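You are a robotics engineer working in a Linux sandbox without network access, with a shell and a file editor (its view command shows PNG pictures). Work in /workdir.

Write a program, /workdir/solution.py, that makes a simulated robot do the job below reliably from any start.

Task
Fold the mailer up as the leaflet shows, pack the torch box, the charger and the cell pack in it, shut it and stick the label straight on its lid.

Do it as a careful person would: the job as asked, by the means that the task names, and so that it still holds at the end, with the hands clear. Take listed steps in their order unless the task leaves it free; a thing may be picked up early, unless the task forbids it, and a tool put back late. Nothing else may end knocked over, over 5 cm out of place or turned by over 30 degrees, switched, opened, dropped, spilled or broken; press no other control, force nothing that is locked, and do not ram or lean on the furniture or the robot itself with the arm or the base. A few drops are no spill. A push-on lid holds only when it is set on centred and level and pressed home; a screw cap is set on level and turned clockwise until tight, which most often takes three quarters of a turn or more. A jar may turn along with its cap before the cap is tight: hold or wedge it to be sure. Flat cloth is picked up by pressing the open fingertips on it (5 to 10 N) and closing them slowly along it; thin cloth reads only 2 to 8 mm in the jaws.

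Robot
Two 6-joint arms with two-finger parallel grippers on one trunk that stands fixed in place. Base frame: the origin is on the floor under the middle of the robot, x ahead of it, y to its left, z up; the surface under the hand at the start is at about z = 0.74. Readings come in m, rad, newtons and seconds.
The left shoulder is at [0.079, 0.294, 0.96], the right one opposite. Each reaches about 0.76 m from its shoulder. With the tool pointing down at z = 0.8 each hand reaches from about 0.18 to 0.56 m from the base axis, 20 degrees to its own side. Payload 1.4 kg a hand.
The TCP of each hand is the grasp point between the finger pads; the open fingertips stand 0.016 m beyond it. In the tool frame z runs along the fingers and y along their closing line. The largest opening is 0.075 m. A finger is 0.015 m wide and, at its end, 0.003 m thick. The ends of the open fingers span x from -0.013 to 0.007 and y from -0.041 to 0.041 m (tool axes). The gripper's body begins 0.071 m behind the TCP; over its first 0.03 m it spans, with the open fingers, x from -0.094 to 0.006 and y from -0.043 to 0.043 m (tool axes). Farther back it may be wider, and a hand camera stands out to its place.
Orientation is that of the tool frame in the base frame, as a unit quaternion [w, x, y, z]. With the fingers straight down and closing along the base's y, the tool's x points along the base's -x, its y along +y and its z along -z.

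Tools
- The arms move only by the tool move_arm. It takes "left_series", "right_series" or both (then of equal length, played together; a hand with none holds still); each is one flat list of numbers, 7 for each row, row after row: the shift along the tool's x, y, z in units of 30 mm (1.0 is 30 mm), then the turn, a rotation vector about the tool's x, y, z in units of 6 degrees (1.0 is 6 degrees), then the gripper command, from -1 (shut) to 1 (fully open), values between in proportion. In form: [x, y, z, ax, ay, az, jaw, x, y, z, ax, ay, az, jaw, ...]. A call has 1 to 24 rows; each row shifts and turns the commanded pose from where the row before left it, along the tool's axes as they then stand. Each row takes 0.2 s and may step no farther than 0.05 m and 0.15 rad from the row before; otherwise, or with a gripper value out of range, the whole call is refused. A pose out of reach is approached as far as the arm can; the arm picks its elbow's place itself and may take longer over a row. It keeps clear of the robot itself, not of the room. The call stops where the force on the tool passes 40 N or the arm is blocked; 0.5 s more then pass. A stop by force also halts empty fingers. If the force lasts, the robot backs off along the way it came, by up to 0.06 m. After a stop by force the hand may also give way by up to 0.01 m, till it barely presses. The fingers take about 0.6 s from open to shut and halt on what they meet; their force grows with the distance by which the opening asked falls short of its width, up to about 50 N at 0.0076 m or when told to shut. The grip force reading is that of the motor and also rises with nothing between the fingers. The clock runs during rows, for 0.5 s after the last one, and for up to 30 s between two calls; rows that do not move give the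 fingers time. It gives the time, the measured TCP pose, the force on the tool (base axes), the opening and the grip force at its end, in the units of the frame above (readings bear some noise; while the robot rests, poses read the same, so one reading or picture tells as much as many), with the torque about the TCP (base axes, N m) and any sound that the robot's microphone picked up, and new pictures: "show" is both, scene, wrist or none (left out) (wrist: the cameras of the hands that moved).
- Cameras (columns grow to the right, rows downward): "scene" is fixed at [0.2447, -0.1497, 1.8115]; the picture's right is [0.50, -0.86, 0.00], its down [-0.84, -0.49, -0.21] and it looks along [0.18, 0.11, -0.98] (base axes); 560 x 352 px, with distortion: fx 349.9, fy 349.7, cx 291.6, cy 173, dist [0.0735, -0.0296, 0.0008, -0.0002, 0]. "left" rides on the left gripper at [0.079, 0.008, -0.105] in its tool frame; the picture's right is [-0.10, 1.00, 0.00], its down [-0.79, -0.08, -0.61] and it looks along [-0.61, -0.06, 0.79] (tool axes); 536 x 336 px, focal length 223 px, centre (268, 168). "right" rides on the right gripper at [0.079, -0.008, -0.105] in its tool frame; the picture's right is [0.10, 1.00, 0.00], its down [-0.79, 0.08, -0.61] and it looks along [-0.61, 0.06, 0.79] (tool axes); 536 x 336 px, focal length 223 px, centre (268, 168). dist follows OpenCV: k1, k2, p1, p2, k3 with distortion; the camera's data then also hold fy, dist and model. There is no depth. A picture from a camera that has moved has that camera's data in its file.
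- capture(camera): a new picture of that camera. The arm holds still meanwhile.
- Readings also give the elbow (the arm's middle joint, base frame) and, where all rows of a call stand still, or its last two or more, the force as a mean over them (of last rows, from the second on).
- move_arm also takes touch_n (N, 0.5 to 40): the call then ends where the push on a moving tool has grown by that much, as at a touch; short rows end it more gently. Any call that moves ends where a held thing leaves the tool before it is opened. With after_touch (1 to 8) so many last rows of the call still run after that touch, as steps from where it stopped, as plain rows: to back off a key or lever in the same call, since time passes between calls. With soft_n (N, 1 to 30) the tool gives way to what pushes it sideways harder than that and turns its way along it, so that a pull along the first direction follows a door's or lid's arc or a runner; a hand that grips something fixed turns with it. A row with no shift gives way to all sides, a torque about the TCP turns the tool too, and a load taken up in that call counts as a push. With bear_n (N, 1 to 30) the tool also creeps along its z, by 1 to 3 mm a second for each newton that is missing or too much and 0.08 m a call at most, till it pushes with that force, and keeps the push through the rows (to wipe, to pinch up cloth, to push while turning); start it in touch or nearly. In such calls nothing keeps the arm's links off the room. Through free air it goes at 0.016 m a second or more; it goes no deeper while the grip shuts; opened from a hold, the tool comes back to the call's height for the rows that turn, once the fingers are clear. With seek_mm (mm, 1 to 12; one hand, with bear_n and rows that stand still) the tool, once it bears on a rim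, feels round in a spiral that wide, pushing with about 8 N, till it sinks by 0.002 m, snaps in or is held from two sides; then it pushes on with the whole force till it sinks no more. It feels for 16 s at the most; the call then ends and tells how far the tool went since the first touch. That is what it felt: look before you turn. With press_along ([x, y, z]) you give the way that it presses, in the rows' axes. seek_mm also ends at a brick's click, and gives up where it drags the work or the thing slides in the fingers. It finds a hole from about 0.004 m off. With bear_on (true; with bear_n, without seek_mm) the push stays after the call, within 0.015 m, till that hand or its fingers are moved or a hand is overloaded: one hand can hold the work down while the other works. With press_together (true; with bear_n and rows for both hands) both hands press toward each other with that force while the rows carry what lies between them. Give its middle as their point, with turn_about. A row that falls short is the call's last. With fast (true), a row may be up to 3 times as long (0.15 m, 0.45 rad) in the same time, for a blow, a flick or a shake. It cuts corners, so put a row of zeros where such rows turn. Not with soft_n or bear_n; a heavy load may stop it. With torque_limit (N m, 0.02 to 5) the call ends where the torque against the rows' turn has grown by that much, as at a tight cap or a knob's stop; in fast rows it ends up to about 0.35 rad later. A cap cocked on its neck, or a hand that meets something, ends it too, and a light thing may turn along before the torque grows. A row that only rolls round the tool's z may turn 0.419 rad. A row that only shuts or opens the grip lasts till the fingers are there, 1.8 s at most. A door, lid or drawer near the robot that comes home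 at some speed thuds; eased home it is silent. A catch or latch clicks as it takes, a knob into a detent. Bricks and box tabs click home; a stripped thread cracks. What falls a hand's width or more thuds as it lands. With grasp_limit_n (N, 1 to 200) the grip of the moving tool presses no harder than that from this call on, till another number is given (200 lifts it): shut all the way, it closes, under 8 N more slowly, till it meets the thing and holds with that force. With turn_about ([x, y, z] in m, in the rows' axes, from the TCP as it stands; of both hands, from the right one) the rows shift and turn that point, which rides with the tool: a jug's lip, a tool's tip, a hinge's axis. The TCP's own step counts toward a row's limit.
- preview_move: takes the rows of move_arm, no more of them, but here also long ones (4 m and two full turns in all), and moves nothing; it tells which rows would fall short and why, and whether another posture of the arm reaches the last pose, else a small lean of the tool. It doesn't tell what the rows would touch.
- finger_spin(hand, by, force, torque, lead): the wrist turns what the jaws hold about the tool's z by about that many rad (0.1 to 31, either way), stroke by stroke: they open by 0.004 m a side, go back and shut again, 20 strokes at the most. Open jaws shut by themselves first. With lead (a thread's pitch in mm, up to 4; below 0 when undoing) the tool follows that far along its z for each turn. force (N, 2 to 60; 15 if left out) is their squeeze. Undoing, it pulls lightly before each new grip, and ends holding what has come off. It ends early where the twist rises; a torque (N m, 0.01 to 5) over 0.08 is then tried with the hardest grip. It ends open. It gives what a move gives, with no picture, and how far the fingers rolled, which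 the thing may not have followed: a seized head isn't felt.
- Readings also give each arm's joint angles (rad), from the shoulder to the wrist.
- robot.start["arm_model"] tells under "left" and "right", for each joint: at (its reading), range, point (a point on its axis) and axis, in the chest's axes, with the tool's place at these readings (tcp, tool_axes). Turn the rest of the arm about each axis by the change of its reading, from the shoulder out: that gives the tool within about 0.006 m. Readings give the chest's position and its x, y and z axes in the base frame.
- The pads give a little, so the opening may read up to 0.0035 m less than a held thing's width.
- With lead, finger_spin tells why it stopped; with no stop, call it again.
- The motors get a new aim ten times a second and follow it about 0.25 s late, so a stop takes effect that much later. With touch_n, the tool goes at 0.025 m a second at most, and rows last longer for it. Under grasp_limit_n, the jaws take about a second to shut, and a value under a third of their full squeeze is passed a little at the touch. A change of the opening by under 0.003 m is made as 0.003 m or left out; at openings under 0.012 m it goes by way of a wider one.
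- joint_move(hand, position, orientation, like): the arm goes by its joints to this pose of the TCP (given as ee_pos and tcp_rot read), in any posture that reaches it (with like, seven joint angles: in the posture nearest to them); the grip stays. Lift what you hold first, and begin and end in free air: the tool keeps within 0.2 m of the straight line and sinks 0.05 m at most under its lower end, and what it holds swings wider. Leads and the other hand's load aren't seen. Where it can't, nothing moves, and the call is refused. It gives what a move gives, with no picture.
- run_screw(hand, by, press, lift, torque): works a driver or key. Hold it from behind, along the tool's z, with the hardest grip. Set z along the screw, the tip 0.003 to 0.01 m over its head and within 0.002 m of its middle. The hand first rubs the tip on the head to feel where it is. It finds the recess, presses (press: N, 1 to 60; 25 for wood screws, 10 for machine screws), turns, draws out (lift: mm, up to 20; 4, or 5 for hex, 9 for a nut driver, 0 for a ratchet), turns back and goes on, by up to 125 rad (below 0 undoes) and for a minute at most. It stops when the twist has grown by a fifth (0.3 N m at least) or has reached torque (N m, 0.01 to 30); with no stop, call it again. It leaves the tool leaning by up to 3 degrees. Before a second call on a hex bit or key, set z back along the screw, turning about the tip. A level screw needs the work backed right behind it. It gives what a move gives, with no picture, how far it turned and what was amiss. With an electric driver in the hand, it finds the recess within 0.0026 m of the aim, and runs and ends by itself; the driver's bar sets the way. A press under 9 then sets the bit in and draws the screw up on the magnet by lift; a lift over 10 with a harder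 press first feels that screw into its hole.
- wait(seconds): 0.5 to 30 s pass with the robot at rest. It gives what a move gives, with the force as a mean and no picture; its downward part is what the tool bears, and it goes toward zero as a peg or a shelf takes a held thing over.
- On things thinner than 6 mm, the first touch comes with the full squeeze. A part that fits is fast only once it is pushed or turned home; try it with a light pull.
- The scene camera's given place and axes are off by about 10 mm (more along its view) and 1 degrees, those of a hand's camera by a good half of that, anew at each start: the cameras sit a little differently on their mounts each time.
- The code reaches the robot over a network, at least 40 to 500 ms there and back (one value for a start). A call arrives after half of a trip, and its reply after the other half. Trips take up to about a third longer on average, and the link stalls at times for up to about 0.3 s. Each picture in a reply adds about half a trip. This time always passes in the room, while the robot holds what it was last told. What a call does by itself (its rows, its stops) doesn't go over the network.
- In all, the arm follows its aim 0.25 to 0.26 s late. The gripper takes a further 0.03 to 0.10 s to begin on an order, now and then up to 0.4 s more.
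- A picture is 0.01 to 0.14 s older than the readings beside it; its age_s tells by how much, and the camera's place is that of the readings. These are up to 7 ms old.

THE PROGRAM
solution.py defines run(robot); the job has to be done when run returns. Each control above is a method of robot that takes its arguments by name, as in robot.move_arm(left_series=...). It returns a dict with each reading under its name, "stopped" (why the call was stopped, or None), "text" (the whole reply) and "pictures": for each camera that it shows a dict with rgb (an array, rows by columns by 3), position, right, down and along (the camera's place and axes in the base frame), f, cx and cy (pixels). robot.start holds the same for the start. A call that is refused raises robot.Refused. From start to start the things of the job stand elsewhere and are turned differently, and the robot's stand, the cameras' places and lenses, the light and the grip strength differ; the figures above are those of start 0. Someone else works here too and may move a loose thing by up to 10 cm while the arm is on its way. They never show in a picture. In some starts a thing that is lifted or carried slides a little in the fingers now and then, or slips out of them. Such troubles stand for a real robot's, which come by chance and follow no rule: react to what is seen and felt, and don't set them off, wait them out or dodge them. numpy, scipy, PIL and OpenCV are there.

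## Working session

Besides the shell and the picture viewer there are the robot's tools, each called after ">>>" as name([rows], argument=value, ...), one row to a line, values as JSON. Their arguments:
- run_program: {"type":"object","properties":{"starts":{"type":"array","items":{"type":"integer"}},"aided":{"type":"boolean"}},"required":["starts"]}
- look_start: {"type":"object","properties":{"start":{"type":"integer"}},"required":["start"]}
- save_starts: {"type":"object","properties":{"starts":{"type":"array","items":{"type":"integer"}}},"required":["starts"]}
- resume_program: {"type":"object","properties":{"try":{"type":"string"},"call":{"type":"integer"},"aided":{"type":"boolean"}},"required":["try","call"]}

Start 0 reads:
time: 0.0
left_ee_pos: [0.3419, 0.1969, 0.9558]
left_tcp_rot: [0.002, 0.001, 1.0, -0.006]
left_ft_force: [0.8, 0.4, -0.6]
left_torque: [0.0, 0.0, 0.02]
left_width: 0.075
left_finger_force: 0.1
left_joint angles: [0.3, 0.264, 0.0, 1.621, 1.25, 1.56, 0.3]
left_elbow: [0.145, 0.2742, 1.215]
right_ee_pos: [0.3078, -0.1282, 0.9553]
right_tcp_rot: [0.0, 0.0, 1.0, 0.004]
right_ft_force: [-0.3, 0.1, 0.4]
right_torque: [-0.01, -0.02, 0.01]
right_width: 0.075
right_finger_force: 0.1
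right_joint angles: [0.529, 0.255, 0.0, 1.635, 1.248, 1.564, 0.527]
right_elbow: [0.1349, -0.2561, 1.216]
chest position: [0.0001, -0.0002, 0.96]
chest axes: [[1.0, -0.0002, 0.0], [0.0002, 1.0, 0.0], [0.0, 0.0, 1.0]]
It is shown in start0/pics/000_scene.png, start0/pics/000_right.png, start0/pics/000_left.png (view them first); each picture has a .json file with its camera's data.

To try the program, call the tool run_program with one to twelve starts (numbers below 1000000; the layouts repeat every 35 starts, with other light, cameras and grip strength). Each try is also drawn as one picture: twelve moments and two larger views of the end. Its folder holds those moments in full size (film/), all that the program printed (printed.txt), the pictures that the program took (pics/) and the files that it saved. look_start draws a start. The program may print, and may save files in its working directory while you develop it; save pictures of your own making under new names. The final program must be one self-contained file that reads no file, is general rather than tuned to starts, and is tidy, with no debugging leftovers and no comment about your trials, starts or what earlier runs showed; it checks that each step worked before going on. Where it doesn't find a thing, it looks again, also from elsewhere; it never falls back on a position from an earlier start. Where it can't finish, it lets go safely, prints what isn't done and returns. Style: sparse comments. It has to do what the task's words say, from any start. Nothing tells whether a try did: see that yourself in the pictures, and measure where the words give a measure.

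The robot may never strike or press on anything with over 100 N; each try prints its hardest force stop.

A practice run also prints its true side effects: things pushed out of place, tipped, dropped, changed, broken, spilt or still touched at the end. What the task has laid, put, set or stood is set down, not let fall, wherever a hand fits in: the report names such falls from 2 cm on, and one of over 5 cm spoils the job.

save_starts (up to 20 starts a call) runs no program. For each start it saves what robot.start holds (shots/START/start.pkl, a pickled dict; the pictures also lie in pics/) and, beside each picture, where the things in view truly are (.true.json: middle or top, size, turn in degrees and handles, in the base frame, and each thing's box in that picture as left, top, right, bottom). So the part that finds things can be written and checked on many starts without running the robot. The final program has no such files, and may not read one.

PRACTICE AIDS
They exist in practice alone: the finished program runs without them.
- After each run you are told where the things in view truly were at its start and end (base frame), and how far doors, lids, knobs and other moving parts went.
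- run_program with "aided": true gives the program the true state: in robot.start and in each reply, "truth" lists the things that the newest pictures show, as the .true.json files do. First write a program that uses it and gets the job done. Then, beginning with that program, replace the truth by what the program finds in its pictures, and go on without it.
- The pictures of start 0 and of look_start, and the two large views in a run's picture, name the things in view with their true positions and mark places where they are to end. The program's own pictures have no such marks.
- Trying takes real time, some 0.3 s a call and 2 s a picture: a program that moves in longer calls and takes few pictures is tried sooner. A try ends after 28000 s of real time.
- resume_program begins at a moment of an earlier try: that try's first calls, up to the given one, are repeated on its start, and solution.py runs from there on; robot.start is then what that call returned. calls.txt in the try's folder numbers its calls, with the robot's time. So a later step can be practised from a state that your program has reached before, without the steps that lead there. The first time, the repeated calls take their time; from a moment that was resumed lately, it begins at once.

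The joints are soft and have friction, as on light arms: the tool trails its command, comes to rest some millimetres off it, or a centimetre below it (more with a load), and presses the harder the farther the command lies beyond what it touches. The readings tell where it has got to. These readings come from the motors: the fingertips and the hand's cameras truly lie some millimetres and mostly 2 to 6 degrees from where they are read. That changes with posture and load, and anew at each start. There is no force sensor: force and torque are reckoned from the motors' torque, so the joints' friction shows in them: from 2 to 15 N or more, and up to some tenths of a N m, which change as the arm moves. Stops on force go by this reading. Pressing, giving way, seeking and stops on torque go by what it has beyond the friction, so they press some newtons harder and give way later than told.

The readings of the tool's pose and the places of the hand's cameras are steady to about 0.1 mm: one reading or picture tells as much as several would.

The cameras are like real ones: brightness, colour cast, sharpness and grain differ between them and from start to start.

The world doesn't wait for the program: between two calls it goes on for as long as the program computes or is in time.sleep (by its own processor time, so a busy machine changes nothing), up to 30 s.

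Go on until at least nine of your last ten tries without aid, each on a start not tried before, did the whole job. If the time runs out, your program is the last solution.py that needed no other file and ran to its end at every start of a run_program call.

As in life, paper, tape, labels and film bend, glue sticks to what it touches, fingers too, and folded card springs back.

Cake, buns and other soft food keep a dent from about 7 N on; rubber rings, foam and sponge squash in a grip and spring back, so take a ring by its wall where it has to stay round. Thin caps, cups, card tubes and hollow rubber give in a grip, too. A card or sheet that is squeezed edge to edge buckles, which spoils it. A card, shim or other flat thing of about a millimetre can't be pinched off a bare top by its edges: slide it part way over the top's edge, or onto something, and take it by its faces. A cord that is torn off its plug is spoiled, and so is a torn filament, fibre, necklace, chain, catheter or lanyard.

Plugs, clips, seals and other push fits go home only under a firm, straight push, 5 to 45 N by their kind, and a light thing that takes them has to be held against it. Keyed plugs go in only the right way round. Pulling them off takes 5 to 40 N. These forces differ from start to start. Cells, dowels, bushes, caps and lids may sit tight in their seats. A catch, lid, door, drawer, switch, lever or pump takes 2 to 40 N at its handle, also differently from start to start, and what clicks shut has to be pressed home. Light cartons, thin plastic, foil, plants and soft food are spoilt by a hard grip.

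```bash
cd /workdir; ls -laR . | head -50; cat start0/pics/*.json; nproc; free -g; python3 -V
```

```text
.:
total 16
drwxr-xr-x  4 agent agent 4096 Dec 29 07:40 .
drwxr-xr-x 22 root  root  4096 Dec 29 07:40 ..
drwxr-xr-x  2 agent agent 4096 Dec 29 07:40 pics
drwxr-xr-x  3 agent agent 4096 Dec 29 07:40 start0

./pics:
total 8
drwxr-xr-x 2 agent agent 4096 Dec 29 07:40 .
drwxr-xr-x 4 agent agent 4096 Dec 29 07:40 ..

./start0:
total 12
drwxr-xr-x 3 agent agent 4096 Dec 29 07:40 .
drwxr-xr-x 4 agent agent 4096 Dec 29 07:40 ..
drwxr-xr-x 2 agent agent 4096 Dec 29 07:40 pics

./start0/pics:
total 852
drwxr-xr-x 2 agent agent   4096 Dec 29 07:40 .
drwxr-xr-x 3 agent agent   4096 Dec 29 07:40 ..
-rw-r--r-- 1 agent agent    200 Jan  1  1970 000_left.json
-rw-r--r-- 1 agent agent 260884 Jan  1  1970 000_left.png
-rw-r--r-- 1 agent agent    196 Jan  1  1970 000_right.json
-rw-r--r-- 1 agent agent 294754 Jan  1  1970 000_right.png
-rw-r--r-- 1 agent agent    277 Jan  1  1970 000_scene.json
-rw-r--r-- 1 agent agent 294272 Jan  1  1970 000_scene.png
{"position": [0.2623, 0.2062, 1.0599], "right": [0.0989, 0.9951, -0.0106], "down": [0.7846, -0.0715, 0.6158], "along": [0.6119, -0.0692, -0.7878], "f": 223.4, "cx": 268.0, "cy": 168.0, "age_s": 0.018}{"position": [0.228, -0.1372, 1.0597], "right": [-0.0982, 0.9951, 0.0081], "down": [0.787, 0.0727, 0.6126], "along": [0.609, 0.0665, -0.7904], "f": 223.4, "cx": 268.0, "cy": 168.0, "age_s": 0.015}{"position": [0.2447, -0.1497, 1.8115], "right": [0.5049, -0.8632, 0.0], "down": [-0.8438, -0.4936, -0.2108], "along": [0.182, 0.1064, -0.9775], "f": 349.9, "cx": 291.6, "cy": 173.0, "fy": 349.7, "dist": [0.0735, -0.0296, 0.0008, -0.0002, 0], "model": "radial", "age_s": 0.109}2
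               total        used        free      shared  buff/cache   available
Mem:               3           0           3           0           0           3
Swap:              0           0           0
Python 3.13.15
```

View /workdir/start0/pics/000_scene.png

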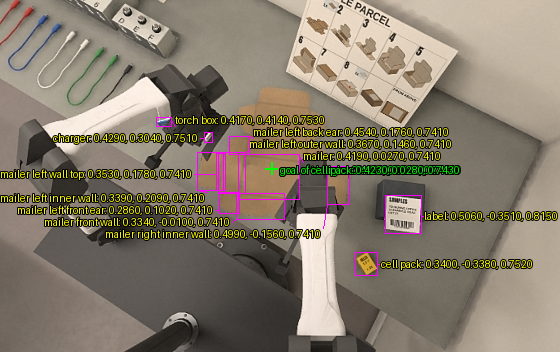

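View /workdir/start0/pics/000_right.png

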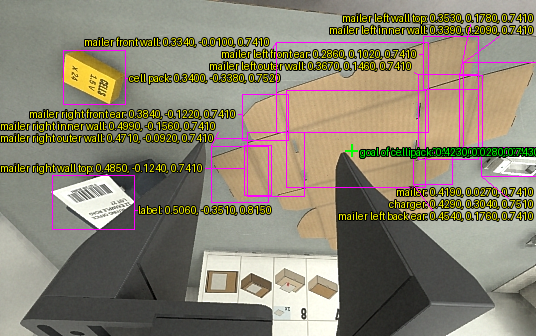

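View /workdir/start0/pics/000_left.png

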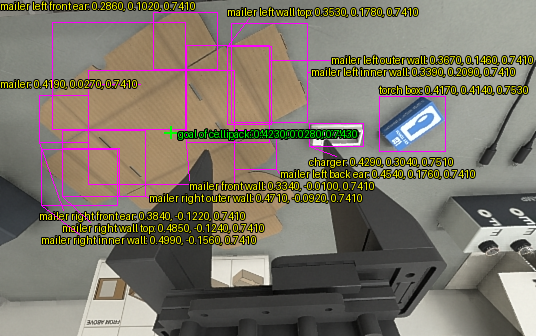

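>>> save_starts(starts=[0,1,2,3,4,5,6,7,8,9,10,11,12,13,14,15,16,17,18,19])

```text
shots/0: start.pkl, pics/000_scene.true.json, pics/000_right.true.json, pics/000_left.true.json
shots/1: start.pkl, pics/000_scene.true.json, pics/000_right.true.json, pics/000_left.true.json
shots/2: start.pkl, pics/000_scene.true.json, pics/000_right.true.json, pics/000_left.true.json
shots/3: start.pkl, pics/000_scene.true.json, pics/000_right.true.json, pics/000_left.true.json
shots/4: start.pkl, pics/000_scene.true.json, pics/000_right.true.json, pics/000_left.true.json
shots/5: start.pkl, pics/000_scene.true.json, pics/000_right.true.json, pics/000_left.true.json
shots/6: start.pkl, pics/000_scene.true.json, pics/000_right.true.json, pics/000_left.true.json
shots/7: start.pkl, pics/000_scene.true.json, pics/000_right.true.json, pics/000_left.true.json
shots/8: start.pkl, pics/000_scene.true.json, pics/000_right.true.json, pics/000_left.true.json
shots/9: start.pkl, pics/000_scene.true.json, pics/000_right.true.json, pics/000_left.true.json
shots/10: start.pkl, pics/000_scene.true.json, pics/000_right.true.json, pics/000_left.true.json
shots/11: start.pkl, pics/000_scene.true.json, pics/000_right.true.json, pics/000_left.true.json
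shots/12: start.pkl, pics/000_scene.true.json, pics/000_right.true.json, pics/000_left.true.json
shots/13: start.pkl, pics/000_scene.true.json, pics/000_right.true.json, pics/000_left.true.json
shots/14: start.pkl, pics/000_scene.true.json, pics/000_right.true.json, pics/000_left.true.json
shots/15: start.pkl, pics/000_scene.true.json, pics/000_right.true.json, pics/000_left.true.json
shots/16: start.pkl, pics/000_scene.true.json, pics/000_right.true.json, pics/000_left.true.json
shots/17: start.pkl, pics/000_scene.true.json, pics/000_right.true.json, pics/000_left.true.json
shots/18: start.pkl, pics/000_scene.true.json, pics/000_right.true.json, pics/000_left.true.json
shots/19: start.pkl, pics/000_scene.true.json, pics/000_right.true.json, pics/000_left.true.json
```

>>> save_starts(starts=[20,21,22,23,24,25,26,27,28,29,30,31,32,33,34])

```text
shots/20: start.pkl, pics/000_scene.true.json, pics/000_right.true.json, pics/000_left.true.json
shots/21: start.pkl, pics/000_scene.true.json, pics/000_right.true.json, pics/000_left.true.json
shots/22: start.pkl, pics/000_scene.true.json, pics/000_right.true.json, pics/000_left.true.json
shots/23: start.pkl, pics/000_scene.true.json, pics/000_right.true.json, pics/000_left.true.json
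shots/24: start.pkl, pics/000_scene.true.json, pics/000_right.true.json, pics/000_left.true.json
shots/25: start.pkl, pics/000_scene.true.json, pics/000_right.true.json, pics/000_left.true.json
shots/26: start.pkl, pics/000_scene.true.json, pics/000_right.true.json, pics/000_left.true.json
shots/27: start.pkl, pics/000_scene.true.json, pics/000_right.true.json, pics/000_left.true.json
shots/28: start.pkl, pics/000_scene.true.json, pics/000_right.true.json, pics/000_left.true.json
shots/29: start.pkl, pics/000_scene.true.json, pics/000_right.true.json, pics/000_left.true.json
shots/30: start.pkl, pics/000_scene.true.json, pics/000_right.true.json, pics/000_left.true.json
shots/31: start.pkl, pics/000_scene.true.json, pics/000_right.true.json, pics/000_left.true.json
shots/32: start.pkl, pics/000_scene.true.json, pics/000_right.true.json, pics/000_left.true.json
shots/33: start.pkl, pics/000_scene.true.json, pics/000_right.true.json, pics/000_left.true.json
shots/34: start.pkl, pics/000_scene.true.json, pics/000_right.true.json, pics/000_left.true.json
```

```bash
cd /workdir; ls -R shots/0; cat shots/0/pics/000_scene.true.json; echo; python3 -c "
import pickle
d=pickle.load(open('shots/0/start.pkl','rb'))
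for k,v in d.items():
    if k=='pictures':
        for c,p in v.items(): print(c,{a:(b if a!='rgb' else b.shape) for a,b in p.items()})
    else: print(k,v)
"; pip list 2>/dev/null
```

```text
shots/0:
pics
start.pkl

shots/0/pics:
000_left.json
000_left.png
000_left.true.json
000_right.json
000_right.png
000_right.true.json
000_scene.json
000_scene.png
000_scene.true.json
{"time_s": 0.0, "things": [{"name": "mailer", "centre": [0.419, 0.027, 0.741], "size": [0.196, 0.123, 0.003], "yaw": -66.0, "tilt": 0, "foot_top_z": [0.74, 0.743], "box": [238, 154, 299, 199]}, {"name": "torch box", "centre": [0.417, 0.414, 0.753], "size": [0.04, 0.072, 0.026], "yaw": -135.0, "tilt": 0, "foot_top_z": [0.74, 0.766], "box": [156, 117, 171, 126]}, {"name": "mailer inside", "top": [0.423, 0.028, 0.743], "size": [0.152, 0.096], "yaw": -66.0}, {"name": "charger", "centre": [0.429, 0.304, 0.751], "size": [0.032, 0.08, 0.022], "yaw": -2.0, "tilt": 0, "foot_top_z": [0.74, 0.762], "box": [204, 132, 212, 142]}, {"name": "cell pack", "centre": [0.34, -0.338, 0.752], "size": [0.036, 0.052, 0.024], "yaw": -29.0, "tilt": 0, "foot_top_z": [0.74, 0.764], "box": [355, 252, 377, 275]}, {"name": "label", "centre": [0.506, -0.351, 0.815], "size": [0.095, 0.095, 0.0], "yaw": -66.0, "tilt": 0, "foot_top_z": [0.814, 0.816], "box": [385, 195, 421, 233]}, {"name": "mailer left inner wall", "centre": [0.339, 0.209, 0.741], "handles": [[0.33, 0.231, 0.741]], "moves": "turns", "axis": [0.92, 0.4, 0.0], "pivot": [0.352, 0.181, 0.741], "now": 0.0, "shut_open": [90.0, 0.0], "box": [197, 152, 223, 190]}, {"name": "mailer left wall top", "centre": [0.353, 0.178, 0.741], "moves": "turns", "axis": [0.92, 0.4, 0.0], "pivot": [0.354, 0.175, 0.741], "now": 0.0, "shut_open": [90.0, 0.0], "box": [216, 153, 225, 190]}, {"name":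 "mailer left outer wall", "centre": [0.367, 0.146, 0.741], "moves": "turns", "axis": [0.92, 0.4, 0.0], "pivot": [0.38, 0.117, 0.741], "now": 0.0, "shut_open": [90.0, 0.0], "box": [218, 152, 245, 193]}, {"name": "mailer right front ear", "centre": [0.384, -0.122, 0.741], "handles": [[0.397, -0.141, 0.741]], "moves": "turns", "axis": [-0.92, -0.4, 0.0], "pivot": [0.371, -0.098, 0.741], "now": -0.0, "shut_open": [90.0, 0.0]}, {"name": "mailer left front ear", "centre": [0.286, 0.102, 0.741], "handles": [[0.281, 0.124, 0.741]], "moves": "turns", "axis": [0.92, 0.4, 0.0], "pivot": [0.295, 0.076, 0.741], "now": -0.0, "shut_open": [90.0, 0.0], "box": [219, 192, 239, 213]}, {"name": "mailer left back ear", "centre": [0.454, 0.176, 0.741], "handles": [[0.442, 0.194, 0.741]], "moves": "turns", "axis": [0.92, 0.4, 0.0], "pivot": [0.467, 0.151, 0.741], "now": 0.0, "shut_open": [90.0, 0.0], "box": [229, 136, 249, 154]}, {"name": "mailer front wall", "centre": [0.334, -0.01, 0.741], "moves": "turns", "axis": [-0.4, 0.92, 0.0], "pivot": [0.363, 0.002, 0.741], "now": 0.0, "shut_open": [90.0, 0.0], "box": [236, 193, 284, 219]}, {"name": "mailer right outer wall", "centre": [0.471, -0.092, 0.741], "moves": "turns", "axis": [-0.92, -0.4, 0.0], "pivot": [0.459, -0.063, 0.741], "now": 0.0, "shut_open": [90.0, 0.0]}, {"name": "mailer right wall top", "centre": [0.485, -0.124, 0.741], "moves": "turns", "axis": [-0.92, -0.4, 0.0], "pivot": [0.484, -0.121, 0.741], "now": 0.0, "shut_open": [90.0, 0.0]}, {"name": "mailer right inner wall", "centre": [0.499, -0.156, 0.741], "handles": [[0.509, -0.177, 0.741]], "moves": "turns", "axis": [-0.92, -0.4, 0.0], "pivot": [0.487, -0.127, 0.741], "now": 0.0, "shut_open": [90.0, 0.0], "box": [327, 166, 349, 204]}]}
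stopped None
text time: 0.0
left_ee_pos: [0.3419, 0.1969, 0.9558]
left_tcp_rot: [0.002, 0.001, 1.0, -0.006]
left_ft_force: [0.8, 0.4, -0.6]
left_torque: [0.0, 0.0, 0.02]
left_width: 0.075
left_finger_force: 0.1
left_joint angles: [0.3, 0.264, 0.0, 1.621, 1.25, 1.56, 0.3]
left_elbow: [0.145, 0.2742, 1.215]
right_ee_pos: [0.3078, -0.1282, 0.9553]
right_tcp_rot: [0.0, 0.0, 1.0, 0.004]
right_ft_force: [-0.3, 0.1, 0.4]
right_torque: [-0.01, -0.02, 0.01]
right_width: 0.075
right_finger_force: 0.1
right_joint angles: [0.529, 0.255, 0.0, 1.635, 1.248, 1.564, 0.527]
right_elbow: [0.1349, -0.2561, 1.216]
chest position: [0.0001, -0.0002, 0.96]
chest axes: [[1.0, -0.0002, 0.0], [0.0002, 1.0, 0.0], [0.0, 0.0, 1.0]]
time 0.0
left_ee_pos [0.3419, 0.1969, 0.9558]
left_tcp_rot [0.002, 0.001, 1.0, -0.006]
left_ft_force [0.8, 0.4, -0.6]
left_torque [0.0, 0.0, 0.02]
left_width 0.075
left_finger_force 0.1
left_joint angles [0.3, 0.264, 0.0, 1.621, 1.25, 1.56, 0.3]
left_elbow [0.145, 0.2742, 1.215]
right_ee_pos [0.3078, -0.1282, 0.9553]
right_tcp_rot [0.0, 0.0, 1.0, 0.004]
right_ft_force [-0.3, 0.1, 0.4]
right_torque [-0.01, -0.02, 0.01]
right_width 0.075
right_finger_force 0.1
right_joint angles [0.529, 0.255, 0.0, 1.635, 1.248, 1.564, 0.527]
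right_elbow [0.1349, -0.2561, 1.216]
chest position [0.0001, -0.0002, 0.96]
chest axes [[1.0, -0.0002, 0.0], [0.0002, 1.0, 0.0], [0.0, 0.0, 1.0]]
scene {'position': array([ 0.2447, -0.1497,  1.8115]), 'right': array([ 0.5049, -0.8632,  0.    ]), 'down': array([-0.8438, -0.4936, -0.2108]), 'along': array([ 0.182 ,  0.1064, -0.9775]), 'f': 349.9, 'cx': 291.6, 'cy': 173.0, 'fy': 349.7, 'dist': array([ 0.0735, -0.0296,  0.0008, -0.0002,  0.    ]), 'model': 'radial', 'age_s': 0.109, 'rgb': (352, 560, 3)}
right {'position': array([ 0.228 , -0.1372,  1.0597]), 'right': array([-0.0982,  0.9951,  0.0081]), 'down': array([0.787 , 0.0727, 0.6126]), 'along': array([ 0.609 ,  0.0665, -0.7904]), 'f': 223.4, 'cx': 268.0, 'cy': 168.0, 'age_s': 0.015, 'rgb': (336, 536, 3)}
left {'position': array([0.2623, 0.2062, 1.0599]), 'right': array([ 0.0989,  0.9951, -0.0106]), 'down': array([ 0.7846, -0.0715,  0.6158]), 'along': array([ 0.6119, -0.0692, -0.7878]), 'f': 223.4, 'cx': 268.0, 'cy': 168.0, 'age_s': 0.018, 'rgb': (336, 536, 3)}
arm_model {'left': {'at': [0.30072, 0.26302, 0.0, 1.62211, 1.24966, 1.56085, 0.29985], 'range': [[-2.58309, 3.01942], [-1.53589, 2.05949], [0.0, 0.0], [0.03491, 3.05433], [-1.53589, 1.53589], [0.03491, 3.10669], [-2.05949, 2.05949]], 'point': [[0.06, 0.3, -0.0409], [0.0791, 0.2941, 0.0], [0.0791, 0.2941, 0.0], [0.1447, 0.2737, 0.2549], [0.3849, 0.1992, 0.2362], [0.4231, 0.1874, 0.1625], [0.3855, 0.1987, 0.1269]], 'axis': [[0.0, 0.0, -1.0], [0.2962, 0.9551, 0.0], [0.0, 0.0, 0.0], [0.2962, 0.9551, 0.0], [0.2962, 0.9551, 0.0], [0.9551, -0.2962, 0.0069], [-0.0036, 0.0116, 0.9999]], 'slides': [False, False, False, False, False, False, False], 'tcp': [0.342, 0.1972, -0.0042], 'tool_axes': [[-1.0, 0.0009, -0.0036], [0.001, 0.9999, -0.0116], [0.0036, -0.0116, -0.9999]]},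 'right': {'at': [0.52831, 0.25429, 0.0, 1.63572, 1.24808, 1.56399, 0.52726], 'range': [[-2.58309, 3.01942], [-1.53589, 2.05949], [0.0, 0.0], [0.03491, 3.05433], [-1.53589, 1.53589], [0.03491, 3.10669], [-2.05949, 2.05949]], 'point': [[0.06, -0.3, -0.0409], [0.0773, -0.2899, 0.0], [0.0773, -0.2899, 0.0], [0.1346, -0.2564, 0.2555], [0.3518, -0.1297, 0.2356], [0.3861, -0.1097, 0.1618], [0.352, -0.1293, 0.1263]], 'axis': [[0.0, 0.0, 1.0], [-0.504, 0.8637, 0.0], [0.0, 0.0, 0.0], [-0.504, 0.8637, 0.0], [-0.504, 0.8637, 0.0], [-0.8637, -0.504, -0.0036], [-0.0003, 0.0077, -1.0]], 'slides': [False, False, False, False, False, False, False], 'tcp': [0.308, -0.1283, -0.0047], 'tool_axes': [[-1.0, -0.001, 0.0003], [-0.001, 1.0, 0.0077], [-0.0003, 0.0077, -1.0]]}}
```

```bash
cd /workdir; mkdir -p v; python3 -c "
import cv2,numpy as np
im=cv2.imread('shots/0/pics/000_scene.png')
cv2.imwrite('v/a.png',cv2.resize(im,None,fx=3,fy=3,interpolation=cv2.INTER_CUBIC))
ims=[cv2.imread(f'shots/{i}/pics/000_scene.png') for i in range(35)]
print(set(i.shape for i in ims))
for k in range(3):
    s=ims[k*12:k*12+12]
    s=[cv2.resize(i,(560,352)) for i in s]
    while len(s)<12: s.append(s[0]*0)
    cv2.imwrite(f'v/m{k}.png',np.vstack([np.hstack(s[r*3:r*3+3]) for r in range(4)]))
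"
```

```text
{(352, 560, 3)}
```

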